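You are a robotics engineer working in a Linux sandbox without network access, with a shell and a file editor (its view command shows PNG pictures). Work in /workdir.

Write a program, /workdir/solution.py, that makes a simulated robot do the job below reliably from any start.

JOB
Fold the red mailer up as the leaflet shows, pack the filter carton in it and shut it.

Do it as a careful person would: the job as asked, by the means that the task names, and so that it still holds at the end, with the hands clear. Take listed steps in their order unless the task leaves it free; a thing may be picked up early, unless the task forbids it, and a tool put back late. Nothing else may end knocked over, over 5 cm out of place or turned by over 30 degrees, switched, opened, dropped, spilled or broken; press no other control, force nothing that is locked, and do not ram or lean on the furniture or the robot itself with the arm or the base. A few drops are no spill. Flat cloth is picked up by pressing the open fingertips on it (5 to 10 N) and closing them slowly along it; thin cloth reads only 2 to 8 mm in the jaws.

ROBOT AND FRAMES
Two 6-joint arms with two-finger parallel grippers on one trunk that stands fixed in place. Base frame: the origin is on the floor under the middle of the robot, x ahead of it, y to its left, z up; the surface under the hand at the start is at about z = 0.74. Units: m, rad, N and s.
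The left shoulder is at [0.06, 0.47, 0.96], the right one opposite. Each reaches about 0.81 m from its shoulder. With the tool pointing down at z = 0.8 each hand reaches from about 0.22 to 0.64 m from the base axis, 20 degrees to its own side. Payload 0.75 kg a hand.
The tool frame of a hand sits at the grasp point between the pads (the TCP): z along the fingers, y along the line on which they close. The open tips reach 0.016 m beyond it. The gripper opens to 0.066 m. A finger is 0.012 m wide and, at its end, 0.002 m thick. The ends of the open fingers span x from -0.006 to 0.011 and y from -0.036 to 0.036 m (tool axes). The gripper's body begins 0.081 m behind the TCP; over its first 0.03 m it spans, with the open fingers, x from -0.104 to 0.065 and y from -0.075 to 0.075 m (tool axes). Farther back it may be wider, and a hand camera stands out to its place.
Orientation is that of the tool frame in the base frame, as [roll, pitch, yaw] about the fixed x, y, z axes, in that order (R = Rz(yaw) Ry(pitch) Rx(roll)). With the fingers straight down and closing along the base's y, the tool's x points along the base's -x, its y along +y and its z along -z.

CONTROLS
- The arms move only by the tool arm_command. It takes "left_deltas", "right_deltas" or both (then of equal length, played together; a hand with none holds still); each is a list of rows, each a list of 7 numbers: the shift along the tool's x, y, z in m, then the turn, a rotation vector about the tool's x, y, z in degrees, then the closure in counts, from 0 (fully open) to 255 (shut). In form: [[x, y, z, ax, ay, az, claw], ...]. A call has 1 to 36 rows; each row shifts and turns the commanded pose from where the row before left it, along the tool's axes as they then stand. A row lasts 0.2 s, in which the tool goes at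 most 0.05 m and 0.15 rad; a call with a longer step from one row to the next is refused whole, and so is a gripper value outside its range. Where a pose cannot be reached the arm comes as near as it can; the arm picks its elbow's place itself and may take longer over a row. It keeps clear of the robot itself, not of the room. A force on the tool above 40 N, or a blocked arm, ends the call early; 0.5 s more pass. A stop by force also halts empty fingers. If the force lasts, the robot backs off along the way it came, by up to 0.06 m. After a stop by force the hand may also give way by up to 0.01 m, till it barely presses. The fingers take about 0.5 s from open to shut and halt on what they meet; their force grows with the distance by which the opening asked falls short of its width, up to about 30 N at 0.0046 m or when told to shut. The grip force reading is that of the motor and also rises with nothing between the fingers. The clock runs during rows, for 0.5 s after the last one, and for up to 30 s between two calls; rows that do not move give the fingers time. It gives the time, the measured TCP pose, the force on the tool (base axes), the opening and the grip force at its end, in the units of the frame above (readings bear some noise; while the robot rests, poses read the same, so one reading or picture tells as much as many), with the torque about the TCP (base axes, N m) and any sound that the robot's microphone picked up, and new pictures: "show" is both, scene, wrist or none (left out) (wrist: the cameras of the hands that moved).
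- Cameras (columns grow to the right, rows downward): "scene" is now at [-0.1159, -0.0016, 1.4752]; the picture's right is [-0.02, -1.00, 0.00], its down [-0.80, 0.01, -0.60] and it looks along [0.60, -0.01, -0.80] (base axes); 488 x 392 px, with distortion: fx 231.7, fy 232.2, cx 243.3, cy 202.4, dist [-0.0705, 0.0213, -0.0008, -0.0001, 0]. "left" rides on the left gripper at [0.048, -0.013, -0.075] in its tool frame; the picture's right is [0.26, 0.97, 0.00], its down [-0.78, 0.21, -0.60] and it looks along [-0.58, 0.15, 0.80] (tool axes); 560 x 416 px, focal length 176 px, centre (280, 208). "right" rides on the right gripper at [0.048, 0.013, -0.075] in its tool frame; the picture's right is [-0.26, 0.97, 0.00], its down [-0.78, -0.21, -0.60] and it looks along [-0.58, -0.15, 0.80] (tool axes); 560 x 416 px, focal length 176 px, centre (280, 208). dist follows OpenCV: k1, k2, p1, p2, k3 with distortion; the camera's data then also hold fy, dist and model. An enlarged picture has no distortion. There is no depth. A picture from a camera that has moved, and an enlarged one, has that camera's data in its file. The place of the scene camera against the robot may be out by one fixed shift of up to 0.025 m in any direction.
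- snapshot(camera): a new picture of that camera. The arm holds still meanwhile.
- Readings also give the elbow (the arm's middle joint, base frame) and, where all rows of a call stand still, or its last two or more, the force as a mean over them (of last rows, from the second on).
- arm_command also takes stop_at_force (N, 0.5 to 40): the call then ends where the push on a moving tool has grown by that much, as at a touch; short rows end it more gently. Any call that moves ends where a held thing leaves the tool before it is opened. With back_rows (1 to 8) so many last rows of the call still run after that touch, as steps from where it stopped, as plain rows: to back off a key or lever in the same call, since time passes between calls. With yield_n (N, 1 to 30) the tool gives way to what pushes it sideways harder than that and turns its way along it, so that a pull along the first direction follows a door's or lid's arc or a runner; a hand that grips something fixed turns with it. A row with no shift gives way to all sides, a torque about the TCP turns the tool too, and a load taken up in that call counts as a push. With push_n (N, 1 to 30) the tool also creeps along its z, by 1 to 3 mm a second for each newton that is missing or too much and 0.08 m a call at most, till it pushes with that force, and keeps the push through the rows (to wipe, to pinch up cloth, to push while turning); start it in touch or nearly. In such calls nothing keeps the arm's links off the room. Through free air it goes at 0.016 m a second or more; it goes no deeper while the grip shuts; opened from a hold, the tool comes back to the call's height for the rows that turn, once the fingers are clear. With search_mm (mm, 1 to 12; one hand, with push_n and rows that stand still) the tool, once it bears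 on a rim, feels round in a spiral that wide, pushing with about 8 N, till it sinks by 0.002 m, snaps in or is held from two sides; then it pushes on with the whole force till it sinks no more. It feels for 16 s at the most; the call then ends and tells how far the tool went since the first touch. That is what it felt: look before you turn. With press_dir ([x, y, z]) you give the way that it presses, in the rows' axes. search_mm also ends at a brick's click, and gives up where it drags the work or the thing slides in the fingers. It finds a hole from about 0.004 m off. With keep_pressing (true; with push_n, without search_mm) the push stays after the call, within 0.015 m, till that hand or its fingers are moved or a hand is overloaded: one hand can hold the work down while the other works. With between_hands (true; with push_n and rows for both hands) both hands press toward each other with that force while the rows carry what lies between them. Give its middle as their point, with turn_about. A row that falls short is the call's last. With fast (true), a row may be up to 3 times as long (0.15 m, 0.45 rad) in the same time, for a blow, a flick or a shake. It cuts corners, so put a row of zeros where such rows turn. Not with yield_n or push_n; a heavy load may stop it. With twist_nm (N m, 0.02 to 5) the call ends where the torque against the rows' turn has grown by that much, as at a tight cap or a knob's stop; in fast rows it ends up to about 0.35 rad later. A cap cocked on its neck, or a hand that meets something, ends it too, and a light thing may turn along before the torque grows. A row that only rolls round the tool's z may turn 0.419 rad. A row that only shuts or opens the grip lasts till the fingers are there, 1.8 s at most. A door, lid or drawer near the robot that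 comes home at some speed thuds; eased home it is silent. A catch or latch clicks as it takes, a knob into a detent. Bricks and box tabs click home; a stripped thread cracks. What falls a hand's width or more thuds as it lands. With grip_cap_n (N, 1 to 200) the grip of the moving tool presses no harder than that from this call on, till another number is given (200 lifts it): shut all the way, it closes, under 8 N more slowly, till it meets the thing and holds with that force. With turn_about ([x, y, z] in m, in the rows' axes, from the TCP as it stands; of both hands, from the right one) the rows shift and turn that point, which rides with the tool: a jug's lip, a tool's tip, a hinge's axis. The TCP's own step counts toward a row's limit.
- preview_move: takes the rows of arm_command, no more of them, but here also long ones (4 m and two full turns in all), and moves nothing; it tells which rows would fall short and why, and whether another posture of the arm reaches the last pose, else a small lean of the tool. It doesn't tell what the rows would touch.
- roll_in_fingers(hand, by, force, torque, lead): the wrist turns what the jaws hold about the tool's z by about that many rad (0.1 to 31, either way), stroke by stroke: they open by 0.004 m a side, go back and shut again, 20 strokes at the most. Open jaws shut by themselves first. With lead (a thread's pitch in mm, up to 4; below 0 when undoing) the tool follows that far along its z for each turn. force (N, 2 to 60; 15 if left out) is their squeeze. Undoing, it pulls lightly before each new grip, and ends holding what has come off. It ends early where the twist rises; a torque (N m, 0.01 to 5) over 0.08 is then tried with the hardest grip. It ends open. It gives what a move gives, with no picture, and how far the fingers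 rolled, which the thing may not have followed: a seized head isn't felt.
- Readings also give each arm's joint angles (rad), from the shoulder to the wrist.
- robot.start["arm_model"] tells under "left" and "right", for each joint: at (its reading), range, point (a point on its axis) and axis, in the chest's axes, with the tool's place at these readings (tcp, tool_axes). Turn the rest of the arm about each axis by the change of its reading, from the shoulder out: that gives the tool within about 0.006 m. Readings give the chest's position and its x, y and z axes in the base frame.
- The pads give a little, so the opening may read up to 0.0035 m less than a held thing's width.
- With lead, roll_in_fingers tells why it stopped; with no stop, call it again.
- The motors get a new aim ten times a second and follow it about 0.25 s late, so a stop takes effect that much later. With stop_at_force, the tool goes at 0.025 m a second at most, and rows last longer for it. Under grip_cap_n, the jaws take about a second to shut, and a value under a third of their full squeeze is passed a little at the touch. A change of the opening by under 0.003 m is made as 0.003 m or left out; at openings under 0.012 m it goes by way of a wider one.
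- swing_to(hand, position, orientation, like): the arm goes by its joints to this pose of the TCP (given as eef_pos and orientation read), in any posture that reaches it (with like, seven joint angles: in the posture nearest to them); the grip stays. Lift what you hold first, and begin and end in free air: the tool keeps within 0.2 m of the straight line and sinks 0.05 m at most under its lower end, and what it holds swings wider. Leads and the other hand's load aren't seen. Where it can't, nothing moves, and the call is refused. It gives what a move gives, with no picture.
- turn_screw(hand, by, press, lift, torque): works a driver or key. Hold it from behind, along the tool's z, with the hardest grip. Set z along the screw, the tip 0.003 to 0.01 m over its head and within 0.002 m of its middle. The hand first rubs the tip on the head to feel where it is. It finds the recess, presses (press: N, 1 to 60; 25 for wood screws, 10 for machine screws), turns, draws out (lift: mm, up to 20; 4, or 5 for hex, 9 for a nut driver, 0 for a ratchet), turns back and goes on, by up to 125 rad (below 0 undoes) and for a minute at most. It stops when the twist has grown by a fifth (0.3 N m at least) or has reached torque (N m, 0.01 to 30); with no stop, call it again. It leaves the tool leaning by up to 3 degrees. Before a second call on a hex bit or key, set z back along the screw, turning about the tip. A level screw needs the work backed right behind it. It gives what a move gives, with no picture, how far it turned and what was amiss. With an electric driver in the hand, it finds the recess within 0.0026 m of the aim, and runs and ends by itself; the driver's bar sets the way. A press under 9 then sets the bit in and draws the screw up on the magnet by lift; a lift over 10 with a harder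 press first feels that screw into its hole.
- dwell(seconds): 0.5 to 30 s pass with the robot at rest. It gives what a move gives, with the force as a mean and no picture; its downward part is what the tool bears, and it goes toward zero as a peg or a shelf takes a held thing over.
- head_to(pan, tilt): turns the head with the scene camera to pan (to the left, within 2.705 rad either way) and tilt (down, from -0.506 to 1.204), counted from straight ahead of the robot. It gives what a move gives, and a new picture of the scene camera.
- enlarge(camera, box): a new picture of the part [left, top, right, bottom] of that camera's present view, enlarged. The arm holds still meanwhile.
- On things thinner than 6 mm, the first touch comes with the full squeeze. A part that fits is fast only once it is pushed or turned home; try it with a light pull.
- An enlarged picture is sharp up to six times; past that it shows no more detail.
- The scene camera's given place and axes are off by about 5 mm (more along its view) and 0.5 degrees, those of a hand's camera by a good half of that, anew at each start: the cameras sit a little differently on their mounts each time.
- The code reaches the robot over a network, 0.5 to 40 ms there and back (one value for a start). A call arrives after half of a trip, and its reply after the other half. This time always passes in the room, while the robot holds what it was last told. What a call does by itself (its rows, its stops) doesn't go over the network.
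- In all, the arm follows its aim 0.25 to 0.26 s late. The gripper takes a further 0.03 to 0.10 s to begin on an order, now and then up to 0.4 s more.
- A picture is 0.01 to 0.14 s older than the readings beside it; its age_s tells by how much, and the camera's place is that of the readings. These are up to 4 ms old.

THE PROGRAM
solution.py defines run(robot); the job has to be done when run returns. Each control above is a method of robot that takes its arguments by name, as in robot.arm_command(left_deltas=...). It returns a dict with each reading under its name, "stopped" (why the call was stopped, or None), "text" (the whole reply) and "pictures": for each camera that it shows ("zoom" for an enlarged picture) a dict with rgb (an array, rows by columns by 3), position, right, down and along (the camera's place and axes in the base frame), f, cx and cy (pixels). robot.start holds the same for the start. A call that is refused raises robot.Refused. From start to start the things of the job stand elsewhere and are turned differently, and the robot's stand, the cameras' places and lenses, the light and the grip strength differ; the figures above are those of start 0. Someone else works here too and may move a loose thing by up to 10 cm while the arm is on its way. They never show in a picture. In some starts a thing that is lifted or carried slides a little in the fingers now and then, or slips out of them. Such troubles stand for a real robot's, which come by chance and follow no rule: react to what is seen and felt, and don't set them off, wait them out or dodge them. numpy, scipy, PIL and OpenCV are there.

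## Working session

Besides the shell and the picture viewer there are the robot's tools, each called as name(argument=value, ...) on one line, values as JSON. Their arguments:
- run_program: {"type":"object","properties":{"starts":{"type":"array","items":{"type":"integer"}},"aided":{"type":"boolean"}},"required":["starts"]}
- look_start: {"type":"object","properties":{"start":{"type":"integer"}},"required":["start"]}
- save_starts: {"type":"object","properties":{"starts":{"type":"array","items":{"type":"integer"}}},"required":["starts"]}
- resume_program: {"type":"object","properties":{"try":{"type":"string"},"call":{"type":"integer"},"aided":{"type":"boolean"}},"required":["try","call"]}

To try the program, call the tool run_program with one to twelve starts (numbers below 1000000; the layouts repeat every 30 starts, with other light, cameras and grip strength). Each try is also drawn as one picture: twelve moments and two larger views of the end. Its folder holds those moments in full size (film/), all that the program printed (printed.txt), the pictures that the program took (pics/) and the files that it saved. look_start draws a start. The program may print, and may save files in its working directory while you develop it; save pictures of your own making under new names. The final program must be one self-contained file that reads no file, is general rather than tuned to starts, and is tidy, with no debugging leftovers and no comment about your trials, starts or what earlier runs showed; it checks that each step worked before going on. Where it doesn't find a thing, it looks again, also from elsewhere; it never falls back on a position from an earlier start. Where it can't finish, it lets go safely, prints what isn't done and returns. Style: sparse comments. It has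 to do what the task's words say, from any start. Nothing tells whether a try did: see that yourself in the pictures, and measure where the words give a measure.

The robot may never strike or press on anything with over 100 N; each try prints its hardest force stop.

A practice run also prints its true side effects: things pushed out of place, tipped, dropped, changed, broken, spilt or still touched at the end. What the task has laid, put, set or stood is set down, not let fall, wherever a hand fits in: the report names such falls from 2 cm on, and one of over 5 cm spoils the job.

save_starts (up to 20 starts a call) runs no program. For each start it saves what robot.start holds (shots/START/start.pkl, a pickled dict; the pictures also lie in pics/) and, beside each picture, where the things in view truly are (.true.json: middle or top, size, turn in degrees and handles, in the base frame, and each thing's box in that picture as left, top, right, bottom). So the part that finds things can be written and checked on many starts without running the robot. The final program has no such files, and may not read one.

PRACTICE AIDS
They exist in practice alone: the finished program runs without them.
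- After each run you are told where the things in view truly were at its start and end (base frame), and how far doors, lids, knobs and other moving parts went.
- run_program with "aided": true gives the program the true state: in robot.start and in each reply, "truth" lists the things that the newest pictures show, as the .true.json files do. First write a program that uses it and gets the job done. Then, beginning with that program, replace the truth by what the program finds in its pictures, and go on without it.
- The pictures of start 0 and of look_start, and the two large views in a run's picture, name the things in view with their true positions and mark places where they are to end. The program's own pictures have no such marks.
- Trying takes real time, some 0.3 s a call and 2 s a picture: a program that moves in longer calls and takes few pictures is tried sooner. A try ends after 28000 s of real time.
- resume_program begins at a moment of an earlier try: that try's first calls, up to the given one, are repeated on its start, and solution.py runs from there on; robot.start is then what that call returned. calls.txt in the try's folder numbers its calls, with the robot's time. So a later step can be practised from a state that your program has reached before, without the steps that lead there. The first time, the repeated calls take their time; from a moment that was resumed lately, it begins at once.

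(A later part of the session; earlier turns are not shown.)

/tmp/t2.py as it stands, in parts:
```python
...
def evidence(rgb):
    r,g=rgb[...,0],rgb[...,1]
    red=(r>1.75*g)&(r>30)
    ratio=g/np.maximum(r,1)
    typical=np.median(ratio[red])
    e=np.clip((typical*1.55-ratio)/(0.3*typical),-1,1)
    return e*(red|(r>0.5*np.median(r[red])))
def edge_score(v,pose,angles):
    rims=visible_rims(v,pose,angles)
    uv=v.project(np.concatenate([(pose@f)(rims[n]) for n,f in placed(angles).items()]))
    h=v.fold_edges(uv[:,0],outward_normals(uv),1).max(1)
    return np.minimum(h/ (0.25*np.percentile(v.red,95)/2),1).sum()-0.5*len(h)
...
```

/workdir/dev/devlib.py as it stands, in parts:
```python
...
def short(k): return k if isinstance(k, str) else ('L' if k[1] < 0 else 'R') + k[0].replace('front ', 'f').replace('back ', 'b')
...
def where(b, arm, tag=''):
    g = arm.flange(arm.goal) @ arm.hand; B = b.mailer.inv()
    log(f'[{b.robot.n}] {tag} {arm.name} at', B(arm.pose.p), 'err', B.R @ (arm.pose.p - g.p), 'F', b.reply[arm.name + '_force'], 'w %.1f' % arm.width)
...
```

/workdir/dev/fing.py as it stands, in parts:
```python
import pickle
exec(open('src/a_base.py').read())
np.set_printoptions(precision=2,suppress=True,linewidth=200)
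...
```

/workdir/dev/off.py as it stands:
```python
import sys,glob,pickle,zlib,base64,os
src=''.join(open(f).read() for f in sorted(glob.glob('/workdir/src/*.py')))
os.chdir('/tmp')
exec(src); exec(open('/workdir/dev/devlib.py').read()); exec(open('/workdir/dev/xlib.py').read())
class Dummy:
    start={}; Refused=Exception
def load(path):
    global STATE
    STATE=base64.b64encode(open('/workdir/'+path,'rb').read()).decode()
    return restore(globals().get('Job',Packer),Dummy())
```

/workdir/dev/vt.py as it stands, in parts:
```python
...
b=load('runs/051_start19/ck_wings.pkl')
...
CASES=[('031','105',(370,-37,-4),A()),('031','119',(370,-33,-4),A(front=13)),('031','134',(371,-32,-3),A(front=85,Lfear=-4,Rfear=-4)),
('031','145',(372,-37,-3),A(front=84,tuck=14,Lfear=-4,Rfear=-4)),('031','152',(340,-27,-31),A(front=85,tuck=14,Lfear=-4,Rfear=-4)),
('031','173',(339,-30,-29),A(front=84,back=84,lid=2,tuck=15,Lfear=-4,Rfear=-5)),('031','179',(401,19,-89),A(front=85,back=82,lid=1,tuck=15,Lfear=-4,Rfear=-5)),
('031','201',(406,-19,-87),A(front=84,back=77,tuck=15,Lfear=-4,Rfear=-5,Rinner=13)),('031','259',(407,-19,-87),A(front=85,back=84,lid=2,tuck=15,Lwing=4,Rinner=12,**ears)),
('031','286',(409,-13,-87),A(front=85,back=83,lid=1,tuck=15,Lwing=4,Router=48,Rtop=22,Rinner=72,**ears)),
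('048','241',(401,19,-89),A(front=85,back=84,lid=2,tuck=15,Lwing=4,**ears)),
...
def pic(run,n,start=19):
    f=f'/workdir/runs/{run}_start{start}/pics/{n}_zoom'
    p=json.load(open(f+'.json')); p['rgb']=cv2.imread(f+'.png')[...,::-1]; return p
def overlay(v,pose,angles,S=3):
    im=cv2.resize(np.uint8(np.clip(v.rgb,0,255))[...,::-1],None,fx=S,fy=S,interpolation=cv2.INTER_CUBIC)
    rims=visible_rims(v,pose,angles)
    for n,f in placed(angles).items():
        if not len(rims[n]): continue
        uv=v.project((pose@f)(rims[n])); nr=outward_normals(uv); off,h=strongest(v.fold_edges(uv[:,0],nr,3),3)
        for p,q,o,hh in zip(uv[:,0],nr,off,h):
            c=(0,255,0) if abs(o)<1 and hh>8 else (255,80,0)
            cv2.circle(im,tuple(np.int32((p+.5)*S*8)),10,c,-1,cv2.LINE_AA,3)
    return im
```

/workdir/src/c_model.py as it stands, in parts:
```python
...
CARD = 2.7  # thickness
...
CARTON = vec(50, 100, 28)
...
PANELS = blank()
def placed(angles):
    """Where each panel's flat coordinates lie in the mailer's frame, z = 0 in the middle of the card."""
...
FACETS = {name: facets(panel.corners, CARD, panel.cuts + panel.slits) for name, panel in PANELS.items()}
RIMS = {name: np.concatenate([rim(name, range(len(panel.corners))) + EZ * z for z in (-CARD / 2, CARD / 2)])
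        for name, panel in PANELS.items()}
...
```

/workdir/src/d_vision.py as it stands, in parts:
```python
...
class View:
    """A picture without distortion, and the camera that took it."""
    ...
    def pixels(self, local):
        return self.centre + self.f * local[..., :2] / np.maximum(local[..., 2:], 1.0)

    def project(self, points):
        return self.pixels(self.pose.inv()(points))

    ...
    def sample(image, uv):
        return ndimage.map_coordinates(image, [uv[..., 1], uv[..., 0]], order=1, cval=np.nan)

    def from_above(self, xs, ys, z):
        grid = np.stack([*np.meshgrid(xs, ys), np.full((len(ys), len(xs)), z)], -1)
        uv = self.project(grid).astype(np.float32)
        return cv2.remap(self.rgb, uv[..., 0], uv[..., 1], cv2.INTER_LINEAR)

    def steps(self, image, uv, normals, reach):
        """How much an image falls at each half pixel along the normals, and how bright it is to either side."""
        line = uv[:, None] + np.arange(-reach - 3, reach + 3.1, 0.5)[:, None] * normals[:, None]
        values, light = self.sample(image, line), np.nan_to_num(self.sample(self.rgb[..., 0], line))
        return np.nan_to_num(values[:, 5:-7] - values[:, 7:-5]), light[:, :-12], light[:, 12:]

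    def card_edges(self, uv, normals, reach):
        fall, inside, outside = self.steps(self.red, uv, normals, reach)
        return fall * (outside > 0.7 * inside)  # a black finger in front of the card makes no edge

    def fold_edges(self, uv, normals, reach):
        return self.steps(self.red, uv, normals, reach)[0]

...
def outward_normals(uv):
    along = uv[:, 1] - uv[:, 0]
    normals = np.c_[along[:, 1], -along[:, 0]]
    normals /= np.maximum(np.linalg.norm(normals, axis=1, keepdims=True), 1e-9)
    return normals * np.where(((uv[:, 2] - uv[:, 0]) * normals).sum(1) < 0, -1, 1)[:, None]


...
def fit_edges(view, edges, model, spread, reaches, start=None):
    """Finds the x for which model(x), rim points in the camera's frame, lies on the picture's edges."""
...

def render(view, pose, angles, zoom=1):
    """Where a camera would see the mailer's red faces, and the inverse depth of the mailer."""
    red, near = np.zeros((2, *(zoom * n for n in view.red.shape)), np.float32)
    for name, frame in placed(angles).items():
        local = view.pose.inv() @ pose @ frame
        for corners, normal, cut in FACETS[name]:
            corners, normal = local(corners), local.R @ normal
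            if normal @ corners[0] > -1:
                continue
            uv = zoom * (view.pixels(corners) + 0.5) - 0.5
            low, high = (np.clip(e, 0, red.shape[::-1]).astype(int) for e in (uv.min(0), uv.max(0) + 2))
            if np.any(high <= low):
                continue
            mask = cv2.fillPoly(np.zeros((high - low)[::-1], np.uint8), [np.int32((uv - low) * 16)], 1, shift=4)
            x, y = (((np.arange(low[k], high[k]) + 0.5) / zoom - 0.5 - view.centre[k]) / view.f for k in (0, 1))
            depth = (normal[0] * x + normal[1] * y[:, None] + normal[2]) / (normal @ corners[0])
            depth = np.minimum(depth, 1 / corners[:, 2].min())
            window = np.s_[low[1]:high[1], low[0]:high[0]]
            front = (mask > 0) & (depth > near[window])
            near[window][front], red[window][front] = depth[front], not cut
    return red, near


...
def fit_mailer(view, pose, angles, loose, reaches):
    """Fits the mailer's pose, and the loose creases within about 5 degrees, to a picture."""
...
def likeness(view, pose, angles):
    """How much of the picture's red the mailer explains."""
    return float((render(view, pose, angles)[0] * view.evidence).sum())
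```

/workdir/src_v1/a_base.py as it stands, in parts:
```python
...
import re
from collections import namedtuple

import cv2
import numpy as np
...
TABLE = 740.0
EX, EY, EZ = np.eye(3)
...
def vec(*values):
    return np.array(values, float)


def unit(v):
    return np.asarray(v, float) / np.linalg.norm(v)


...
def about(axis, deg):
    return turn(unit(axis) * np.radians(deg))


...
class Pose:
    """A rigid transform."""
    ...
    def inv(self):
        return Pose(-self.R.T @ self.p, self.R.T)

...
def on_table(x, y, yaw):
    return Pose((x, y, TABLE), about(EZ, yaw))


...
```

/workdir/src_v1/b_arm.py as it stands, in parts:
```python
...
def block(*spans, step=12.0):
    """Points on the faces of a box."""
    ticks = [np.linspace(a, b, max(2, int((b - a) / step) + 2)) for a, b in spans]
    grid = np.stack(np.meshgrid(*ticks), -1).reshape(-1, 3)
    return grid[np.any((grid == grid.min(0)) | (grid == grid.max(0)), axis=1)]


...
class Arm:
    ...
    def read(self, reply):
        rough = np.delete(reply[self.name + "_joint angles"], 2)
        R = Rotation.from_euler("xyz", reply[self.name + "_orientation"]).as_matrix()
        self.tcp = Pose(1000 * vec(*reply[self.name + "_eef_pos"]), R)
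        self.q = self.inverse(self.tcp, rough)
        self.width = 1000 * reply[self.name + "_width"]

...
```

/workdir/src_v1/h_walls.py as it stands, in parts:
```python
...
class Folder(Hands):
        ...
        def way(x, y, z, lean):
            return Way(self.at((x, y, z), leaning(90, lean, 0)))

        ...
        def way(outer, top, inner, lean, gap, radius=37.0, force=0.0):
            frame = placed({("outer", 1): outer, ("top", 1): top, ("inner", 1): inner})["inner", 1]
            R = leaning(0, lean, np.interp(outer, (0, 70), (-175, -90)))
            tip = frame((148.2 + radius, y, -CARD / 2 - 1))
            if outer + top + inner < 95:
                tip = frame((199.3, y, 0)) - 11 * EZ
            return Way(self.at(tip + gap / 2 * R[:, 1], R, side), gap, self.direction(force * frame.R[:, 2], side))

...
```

View /workdir/pics/m.png

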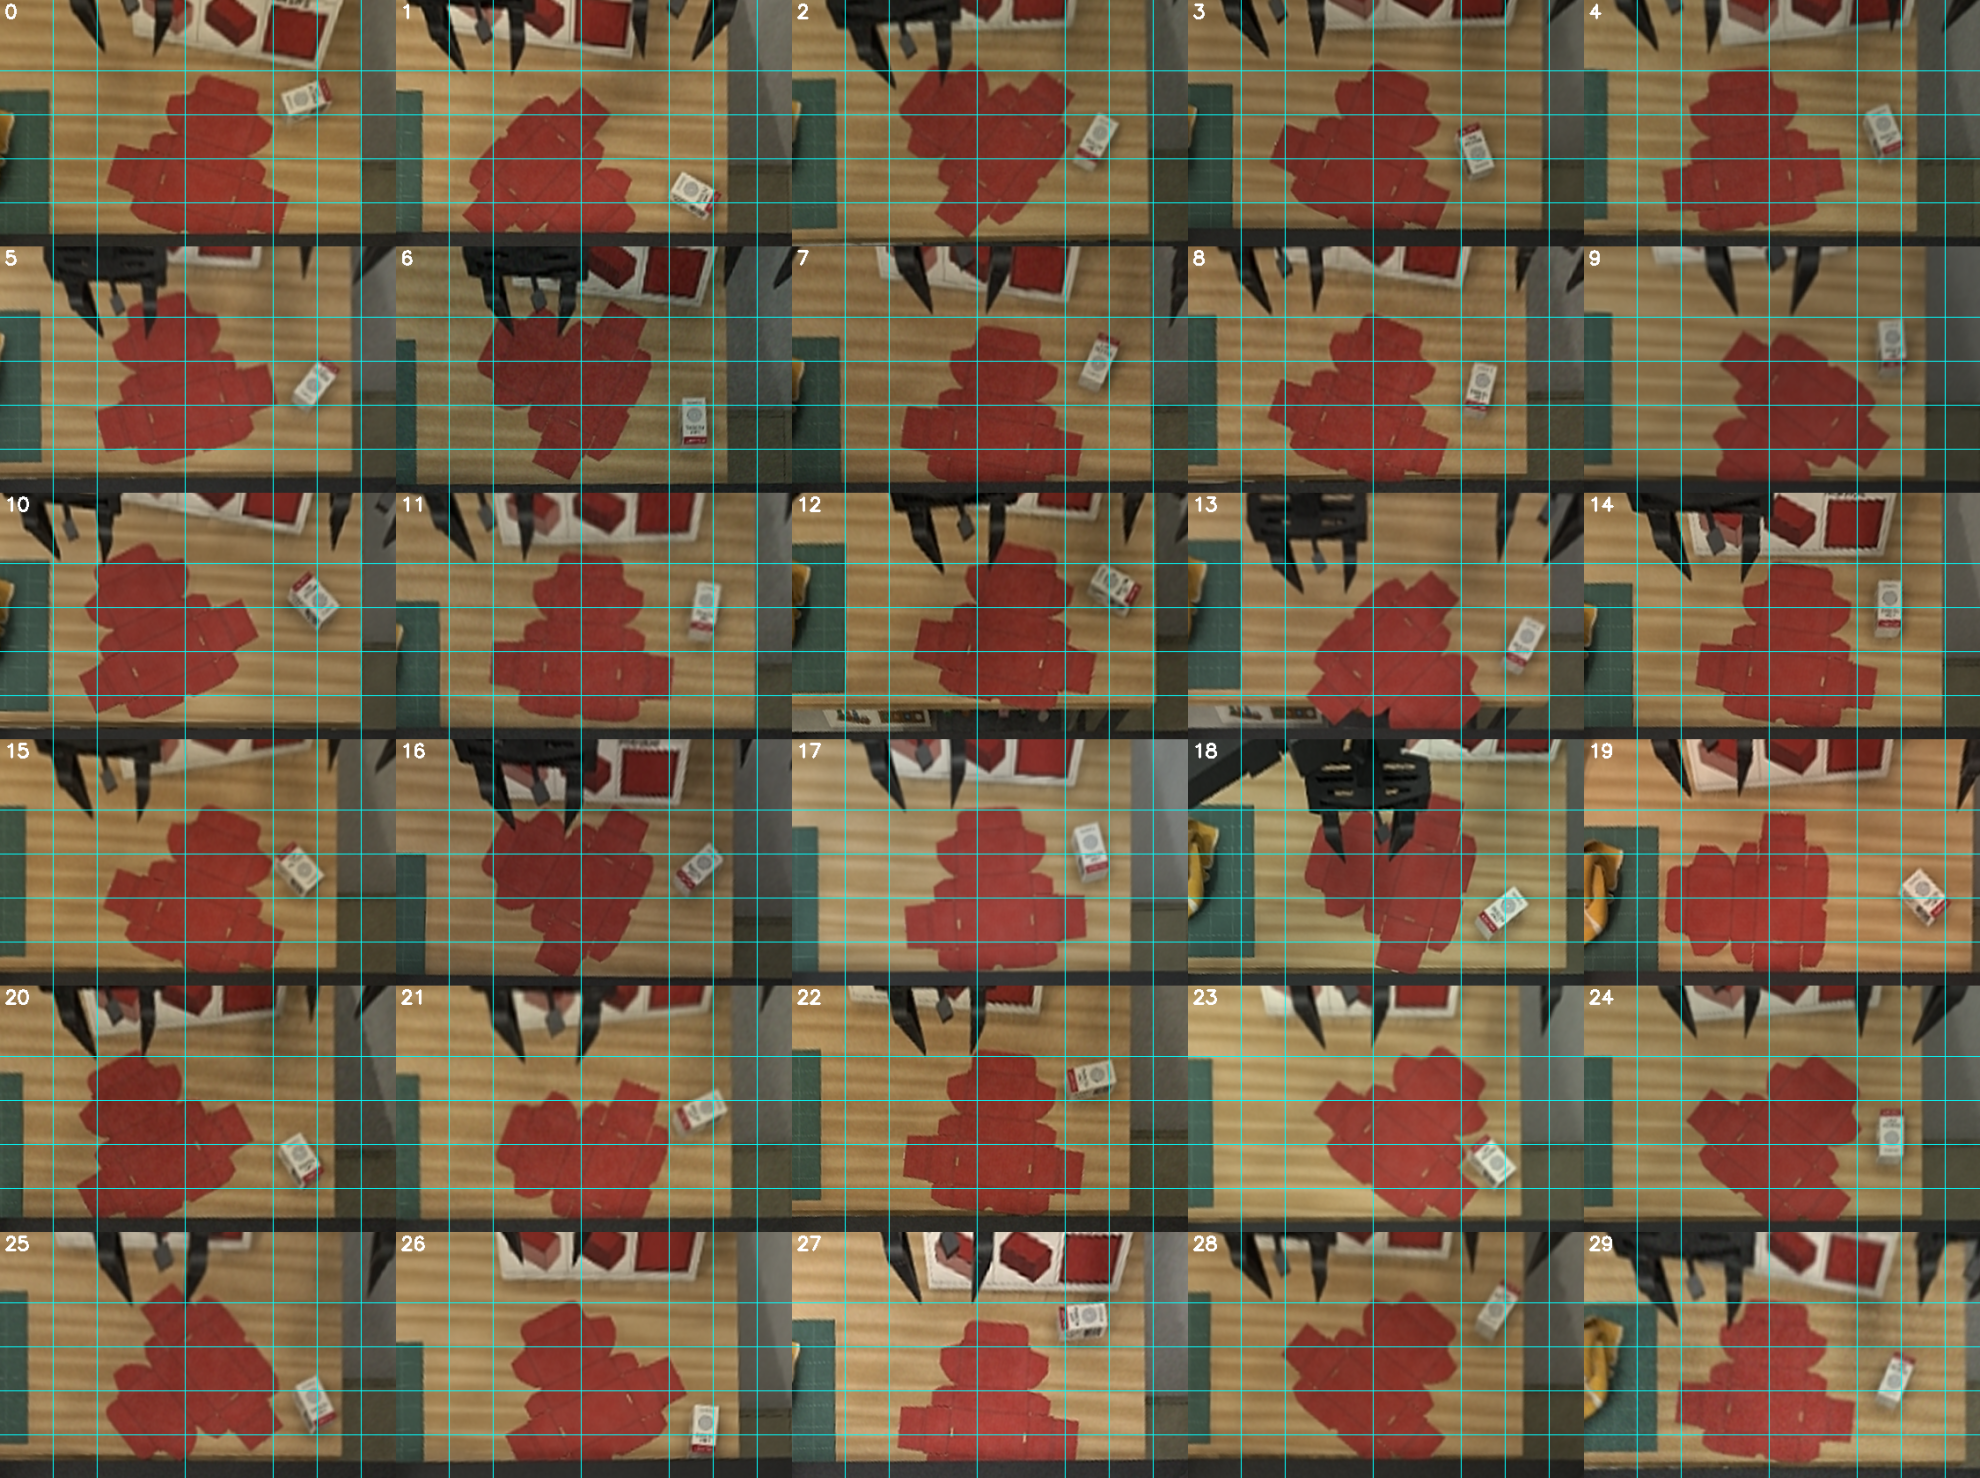

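View /workdir/pics/v_051_388.png

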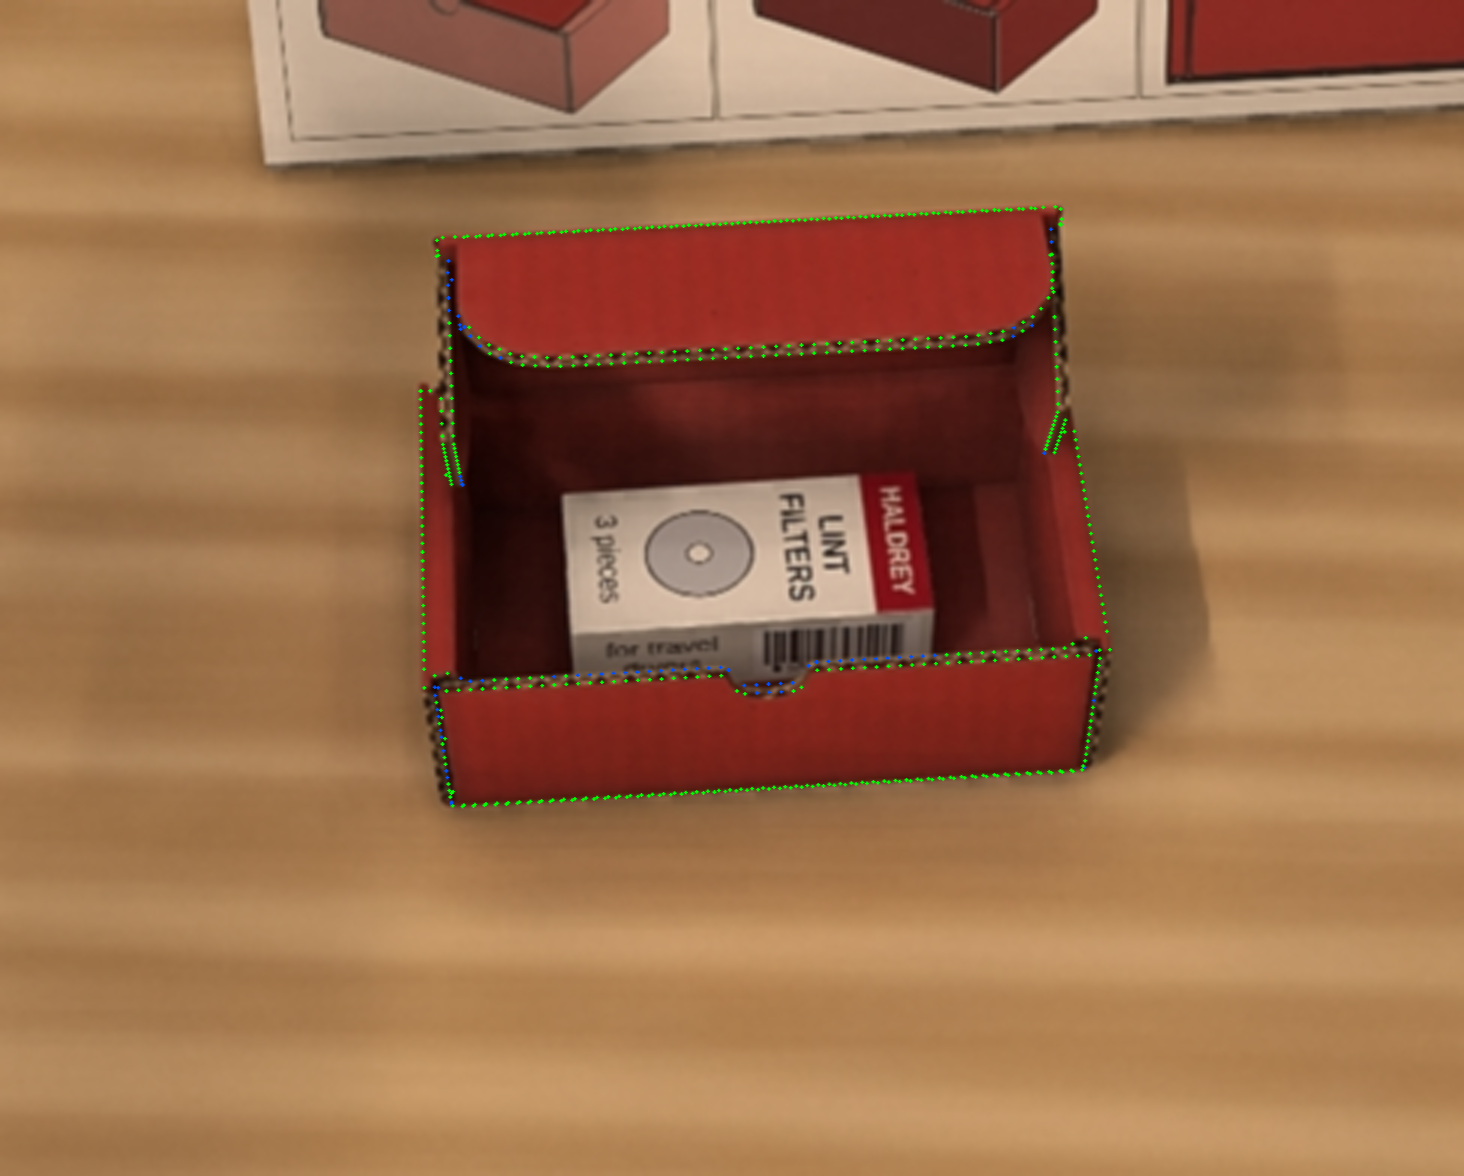

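```bash
cd /workdir && cat > /tmp/t4.py <<'E'
exec(open('/tmp/t2.py').read().split('T={')[0])
run,n,t,ang_=CASES[-2]
v=View(pic(run,n),b.eye); P=b.shift@on_table(*t); v.evidence=evidence(v.rgb)
P=fit_mailer(v,P,ang_,[],(3,2)).pose
for a in range(5,90,4): print(a,round(likeness(v,P,{**ang_,'tuck':a})),round(edge_score(v,P,{**ang_,'tuck':a})))
im=np.hstack([render(v,P,{**ang_,'tuck':26})[0],render(v,P,{**ang_,'tuck':62})[0],v.evidence/2+.5])
cv2.imwrite('/workdir/pics/m.png',im*255)
print(ang_)
E
python3 /tmp/t4.py
```

```text
5 17840 162
9 18563 138
13 19573 138
17 20575 139
21 21284 140
25 22289 184
29 21674 110
33 20931 52
37 20739 64
41 20916 68
45 20729 69
49 20991 69
53 20978 69
57 20994 70
61 21003 72
65 21056 64
69 21559 103
73 21854 163
77 21246 79
81 21267 80
85 21227 98
89 21242 111
{'front': 89, 'back': 89, 'tuck': 62, ('front ear', -1): 89, ('back ear', -1): 89, ('front ear', 1): 89, ('back ear', 1): 89, ('outer', -1): 90, ('top', -1): 82, ('inner', -1): 97, ('outer', 1): 90, ('top', 1): 81, ('inner', 1): 98, ('wing', -1): 88, ('wing', 1): 90, 'lid': 20}[ WARN:0@0.942] global loadsave.cpp:1063 imwrite_ Unsupported depth image for selected encoder is fallbacked to CV_8U.
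```

View /workdir/pics/m.png

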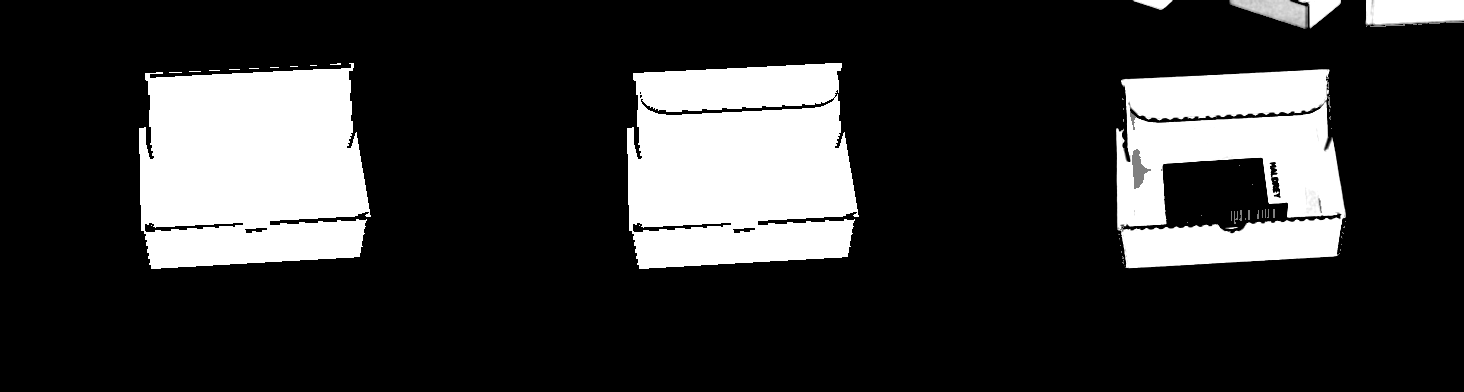

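```bash
cd /workdir && cp -r src src_v2 && python3 - <<'E'
p='src/d_vision.py'; s=open(p).read()
s=s[:s.index('def render(view')]
s=s.replace('''    def card_edges(self''','''    @cached_property
    def evidence(self):
        """From 1 for red card to -1 for anything else that is bright; 0 where the black robot is in the way."""
        r, g = self.rgb[..., 0], self.rgb[..., 1]
        red = (r > 1.75 * g) & (r > 20)
        if not red.any():
            return np.zeros(red.shape, np.float32)
        hue = g / np.maximum(r, 1)
        return np.clip((1.55 - hue / np.median(hue[red])) / 0.3, -1, 1) * (red | (r > 0.55 * np.median(r[red])))

    def card_edges(self''')
s+='''def render(view, pose, angles):
    """Where a camera would see the mailer's red faces, and the mailer's inverse depth, at twice the picture's size."""
    red, near = np.zeros((2, *(2 * n for n in view.red.shape)), np.float32)
    for name, frame in placed(angles).items():
        local = view.pose.inv() @ pose @ frame
        for corners, normal, cut in FACETS[name]:
            corners, normal = local(corners), local.R @ normal
            uv = 2 * view.pixels(corners) + 0.5
            low, high = (np.clip(e, 0, red.shape[::-1]).astype(int) for e in (uv.min(0), uv.max(0) + 2))
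            if normal @ corners[0] > -1 or np.any(high <= low):
                continue
            mask = cv2.fillPoly(np.zeros((high - low)[::-1], np.uint8), [np.int32((uv - low) * 16)], 1, shift=4)
            x, y = ((np.arange(low[k], high[k]) / 2 - 0.25 - view.centre[k]) / view.f for k in (0, 1))
            depth = (normal[0] * x + normal[1] * y[:, None] + normal[2]) / (normal @ corners[0])
            depth = np.minimum(depth, 1 / corners[:, 2].min())
            window = np.s_[low[1]:high[1], low[0]:high[0]]
            front = (mask > 0) & (depth > near[window])
            near[window][front], red[window][front] = depth[front], not cut
    return red, near


def visible_rims(view, pose, angles):
    """For each panel, the rim points at which the camera sees the red end, turned away from the red."""
    red, near = render(view, pose, angles)
    found = {}
    for name, frame in placed(angles).items():
        local, points = view.pose.inv() @ pose @ frame, RIMS[name].copy()
        across = np.cross(points[:, 1] - points[:, 0], points[:, 0] - local.inv().p)
        across /= np.linalg.norm(across, axis=1, keepdims=True)
        points[:, 2] = points[:, 0] + across
        seen = local(points)
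        uv = view.pixels(seen)
        line = uv[:, None, 0] + vec(-2.5, -1.2, 0, 1.2, 2.5)[:, None] * outward_normals(uv)[:, None]
        colour = view.sample(red, 2 * line + 0.5)
        step = colour[:, 1] - colour[:, 3]
        points[step < 0, 2] -= 2 * across[step < 0]
        in_front = view.sample(near, 2 * line[:, 2] + 0.5) < 1 / (seen[:, 0, 2] - 4)
        broad = np.where(step > 0, colour[:, 0], colour[:, 4]) > 0.8
        in_sight = np.abs(view.sample(view.evidence, line[:, ::4])).sum(1) > 0
        found[name] = points[in_front & broad & in_sight & (np.abs(step) > 0.8)]
    return found, red


def agreement(view, pose, angles):
    """How well the mailer's faces and edges explain the picture."""
    rims, red = visible_rims(view, pose, angles)
    uv = view.project(np.concatenate([(pose @ frame)(rims[name]) for name, frame in placed(angles).items()]))
    heights = view.fold_edges(uv[:, 0], outward_normals(uv), 1).max(1, initial=0)
    edges = np.minimum(8 * heights / max(view.red[::4, ::4].max(), 1), 1) - 0.5
    return edges.sum() + 0.15 * (cv2.resize(red, None, fx=0.5, fy=0.5) * view.evidence).sum()


Sight = namedtuple("Sight", "score pose angles hits")


def best_of(sights):
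    return max(sights, key=lambda sight: sight.score)


def fit_mailer(view, pose, angles, loose, reaches):
    """Fits the mailer's pose to a picture, and by a few degrees its loose creases."""
    def state(x):
        bent = {name: angles[name] + by for name, by in zip(loose, x[3:])}
        return pose @ Pose((x[0], x[1], 0), about(EZ, x[2])), {**angles, **bent}

    def model(x):
        there, bent = state(x)
        local = view.pose.inv() @ there
        return np.concatenate([(local @ frame)(rims[name]) for name, frame in placed(bent).items()])

    x = np.zeros(3 + len(loose))
    for reach in reaches:
        rims, _ = visible_rims(view, *state(x))
        if sum(map(len, rims.values())) < 30:
            return Sight(-np.inf, pose, angles, 0.0)
        x, hits, _ = fit_edges(view, view.fold_edges, model, [10, 10, 5] + [1.5] * len(loose), (reach,), x)
    return Sight(agreement(view, *state(x)), *state(x), hits.mean())


def scan_crease(view, sight, crease, loose):
    """Tries a crease at all of its angles."""
    options = [{**sight.angles, crease: angle} for angle in np.arange(-6, 125, 3.0)]
    scores = np.array([agreement(view, sight.pose, angles) for angles in options])
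    peaks = [k for k in np.argsort(-scores) if scores[k] == scores[max(k - 2, 0):k + 3].max()]
    return best_of([sight] + [fit_mailer(view, sight.pose, options[k], loose, (4, 3, 2)) for k in peaks[:3]])


def search_carton(view, around, reach, bottom=TABLE):
    """The pose at which the carton's white top with its red band fits best, and how well."""
    cell, half = 2.5, 28
    ticks = np.arange(-half - int(reach / cell), half + int(reach / cell) + 1) * cell
    top = view.from_above(around[0] + ticks, around[1] + ticks, bottom + CARTON[2])
    r, g, b = top.transpose(2, 0, 1)
    wood = view.rgb[(view.evidence < -0.9) & (view.rgb[..., 2] < 0.85 * view.rgb[..., 1])]
    bench = np.median(wood, axis=0) if len(wood) else vec(1, 1, 1)
    white = np.float32((b > 1.25 * r * bench[2] / bench[0]) & (g > 0.75 * bench[1]))
    red = np.float32(r > 1.6 * g)
    cells = np.stack(np.meshgrid(*[np.arange(-half, half + 1) * cell] * 2), -1)
    out_of_reach = np.broadcast_to(around[0] + ticks[half:-half] > 625, (len(ticks) - 2 * half,) * 2)
    best = (-np.inf, None)
    for yaw in np.arange(0, 360, 6):
        x, y = (cells @ about(EZ, yaw)[:2, :2]).transpose(2, 0, 1)
        beyond = np.maximum(np.abs(x) - CARTON[0] / 2, np.abs(y) - CARTON[1] / 2)
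        band, ring = (beyond < 0) & (y > CARTON[1] / 2 - 17), (beyond > 0) & (beyond < 12)
        blank, band, ring = (np.float32(m / m.sum()) for m in ((beyond < 0) & ~band, band, ring))
        scores = cv2.matchTemplate(white, blank - ring, cv2.TM_CCORR) + cv2.matchTemplate(red, band / 2, cv2.TM_CCORR)
        _, score, _, at = cv2.minMaxLoc(scores - out_of_reach)
        pose = Pose((*(around[:2] + ticks[half:][list(at)]), bottom), about(EZ, yaw))
        best = max(best, (score, pose), key=lambda found: found[0])
    view.pale = view.rgb[..., 2] - view.rgb[..., 0] * bench[2] / bench[0]
    return best


def fit_carton(view, pose):
    """Fits the carton's outline to a picture in which it was found."""
    corners = block(*zip(CARTON * (-0.5, -0.5, 0), CARTON * (0.5, 0.5, 1)), step=200)
    ring = corners[cv2.convexHull(np.float32(view.project(pose(corners))), returnPoints=False)[:, 0]]
    points = np.array([[p, p + unit(b - a), 2 * p - corners.mean(0)] for a, b in zip(ring, np.roll(ring, 1, 0))
                       for p in np.linspace(a, b, int(np.linalg.norm(b - a) / 3))[1:-1]])

    def moved(x):
        return pose @ Pose((x[0], x[1], 0), about(EZ, x[2]))

    fit = fit_edges(view, lambda *line: view.steps(view.pale, *line)[0],
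                    lambda x: (view.pose.inv() @ moved(x))(points), (4, 4, 3), (8, 5, 3, 3))
    return moved(fit.x), fit.hits.mean()
'''
open(p,'w').write(s)
p='src/a_base.py'; s=open(p).read()
s=s.replace('from collections import namedtuple\n','from collections import namedtuple\nfrom functools import cached_property\n')
open(p,'w').write(s)
E
sed -i 's/rims=visible_rims(v,pose,angles)/rims,_=visible_rims(v,pose,angles)/' dev/vt.py
cat > /tmp/t5.py <<'E'
exec(open('/workdir/dev/vt.py').read())
ALL=[k for k in PANELS if k!='floor']
T={('031','119'):['front','tuck'],('031','134'):['front'],('031','145'):['tuck','front'],('031','152'):['front','tuck'],('031','173'):['back','lid','front'],('031','179'):['back','lid','tuck','front',('front ear',1),('back ear',-1),('wing',1)],
('031','259'):[('front ear',1),('back ear',1),('front ear',-1),('back ear',-1),'front','back'],('048','241'):[('front ear',1),('back ear',1),('front ear',-1),('back ear',-1),('outer',1)],
('049','305'):[('outer',1),'tuck'],('050','345'):['tuck',('wing',1),('wing',-1),'lid'],('051','360'):['tuck',('wing',1),('wing',-1),'lid'],('051','388'):['tuck','lid'],('052','383'):['lid','tuck']}
for run,n,t,ang_ in CASES:
    if (run,n) not in T: continue
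    if n=='345': t=(393,23,-92)
    v=View(pic(run,n),b.eye); P=b.shift@on_table(*t); ang_={k:ang_.get(k,0.) for k in ALL}
    out=''
    for h in T[run,n]:
        t0=time.time(); wrong={**ang_,h:(ang_[h]+45)%100}
        s0=fit_mailer(v,P,wrong,[],(4,3,2)); s=scan_crease(v,s0,h,ALL)
        d=P.inv()@s.pose
        out+=f" | {short(h)} {ang_[h]:.0f}->{s.angles[h]:.0f} h{s0.hits:.2f}>{s.hits:.2f} d{np.linalg.norm(d.p):.1f}"
    print(run,n,out,'t%.1f'%(time.time()-t0))
for run,n in (('050','320'),('050','345'),('051','360'),('051','388'),('049','305')):
    t=[c[2] for c in CASES if c[:2]==(run,n)][0]; P=b.shift@on_table(*t); v=View(pic(run,n),b.eye); t0=time.time()
    sc,c=search_carton(v,P.p,60,TABLE+CARD); c2,h=fit_carton(v,c); print(run,n,'%.2f'%sc,(P.inv()@c).p,(P.inv()@c).yaw,(P.inv()@c2).p,(P.inv()@c2).yaw,h,time.time()-t0)
E
python3 /tmp/t5.py
```

```text
031 119  | front 13->14 h0.78>0.93 d0.9 | tuck 0->0 h0.83>0.93 d0.9 t1.0
031 134  | front 85->85 h0.65>0.90 d1.1 t1.1
031 145  | tuck 14->13 h0.83>0.94 d0.8 | front 84->85 h0.68>0.93 d0.6 t1.0
031 152  | front 85->85 h0.73>0.92 d0.3 | tuck 14->14 h0.81>0.92 d0.3 t1.2
031 173  | back 84->84 h0.46>0.96 d0.5 | lid 2->1 h0.53>0.96 d0.5 | front 84->84 h0.56>0.96 d0.5 t1.1
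031 179  | back 82->81 h0.69>0.95 d1.0 | lid 1->1 h0.80>0.95 d1.0 | tuck 15->16 h0.84>0.96 d1.0 | front 85->85 h0.66>0.95 d1.0 | Rfear -5->-5 h0.87>0.94 d1.0 | Lbear 0->-0 h0.90>0.94 d1.0 | Rwing 0->66 h0.93>0.96 d1.0 t1.1
031 259  | Rfear 87->87 h0.87>0.94 d0.2 | Rbear 87->88 h0.88>0.94 d0.2 | Lfear 84->84 h0.86>0.93 d0.2 | Lbear 83->84 h0.88>0.94 d0.2 | front 85->86 h0.69>0.93 d0.2 | back 84->84 h0.57>0.94 d0.2 t0.9
048 241  | Rfear 87->85 h0.84>0.94 d0.8 | Rbear 87->84 h0.88>0.94 d0.7 | Lfear 84->84 h0.83>0.94 d0.7 | Lbear 83->85 h0.84>0.94 d0.7 | Router 0->-0 h0.76>0.94 d0.7 t1.0
049 305  | Router 90->90 h0.60>0.96 d0.5 | tuck 15->15 h0.63>0.96 d0.5 t1.1
050 345  | tuck 80->80 h0.71>0.90 d0.7 | Rwing 90->90 h0.60>0.90 d0.7 | Lwing 4->3 h0.58>0.90 d0.7 | lid 0->-1 h0.58>0.90 d0.7 t1.0
051 360  | tuck 56->56 h0.66>0.91 d0.7 | Rwing 90->90 h0.49>0.91 d0.7 | Lwing 88->89 h0.50>0.90 d0.7 | lid 0->-1 h0.49>0.91 d0.8 t1.1
051 388  | tuck 62->63 h0.62>0.89 d0.6 | lid 20->21 h0.51>0.89 d0.6 t1.0
052 383  | lid 92->89 h0.65>0.94 d0.7 | tuck 88->119 h0.68>0.94 d0.7 t1.0
050 320 1.38 [-17.4   5.2   2.7] 89.41425305064463 [-17.6   7.4   2.7] 91.17589231258106 0.5288461538461539 0.09072279930114746
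050 345 1.39 [-22.5   0.2   2.7] 89.41425305064463 [-21.5   3.3   2.7] 88.07602995382274 0.5192307692307693 0.08933663368225098
051 360 1.36 [-17.6   4.6   2.7] 91.41425305064463 [-17.5   7.7   2.7] 90.63059519755718 0.5673076923076923 0.09006452560424805
051 388 1.36 [-19.6   6.2   2.7] 86.41425305064465 [-17.9   8.6   2.7] 88.39735720787166 0.3269230769230769 0.08966851234436035
049 305 0.50 [ 59.5 -48.1   2.7] 89.41425305064463 [ 58.5 -57.9   2.7] 89.95607401252776 0.23076923076923078 0.09086298942565918
```

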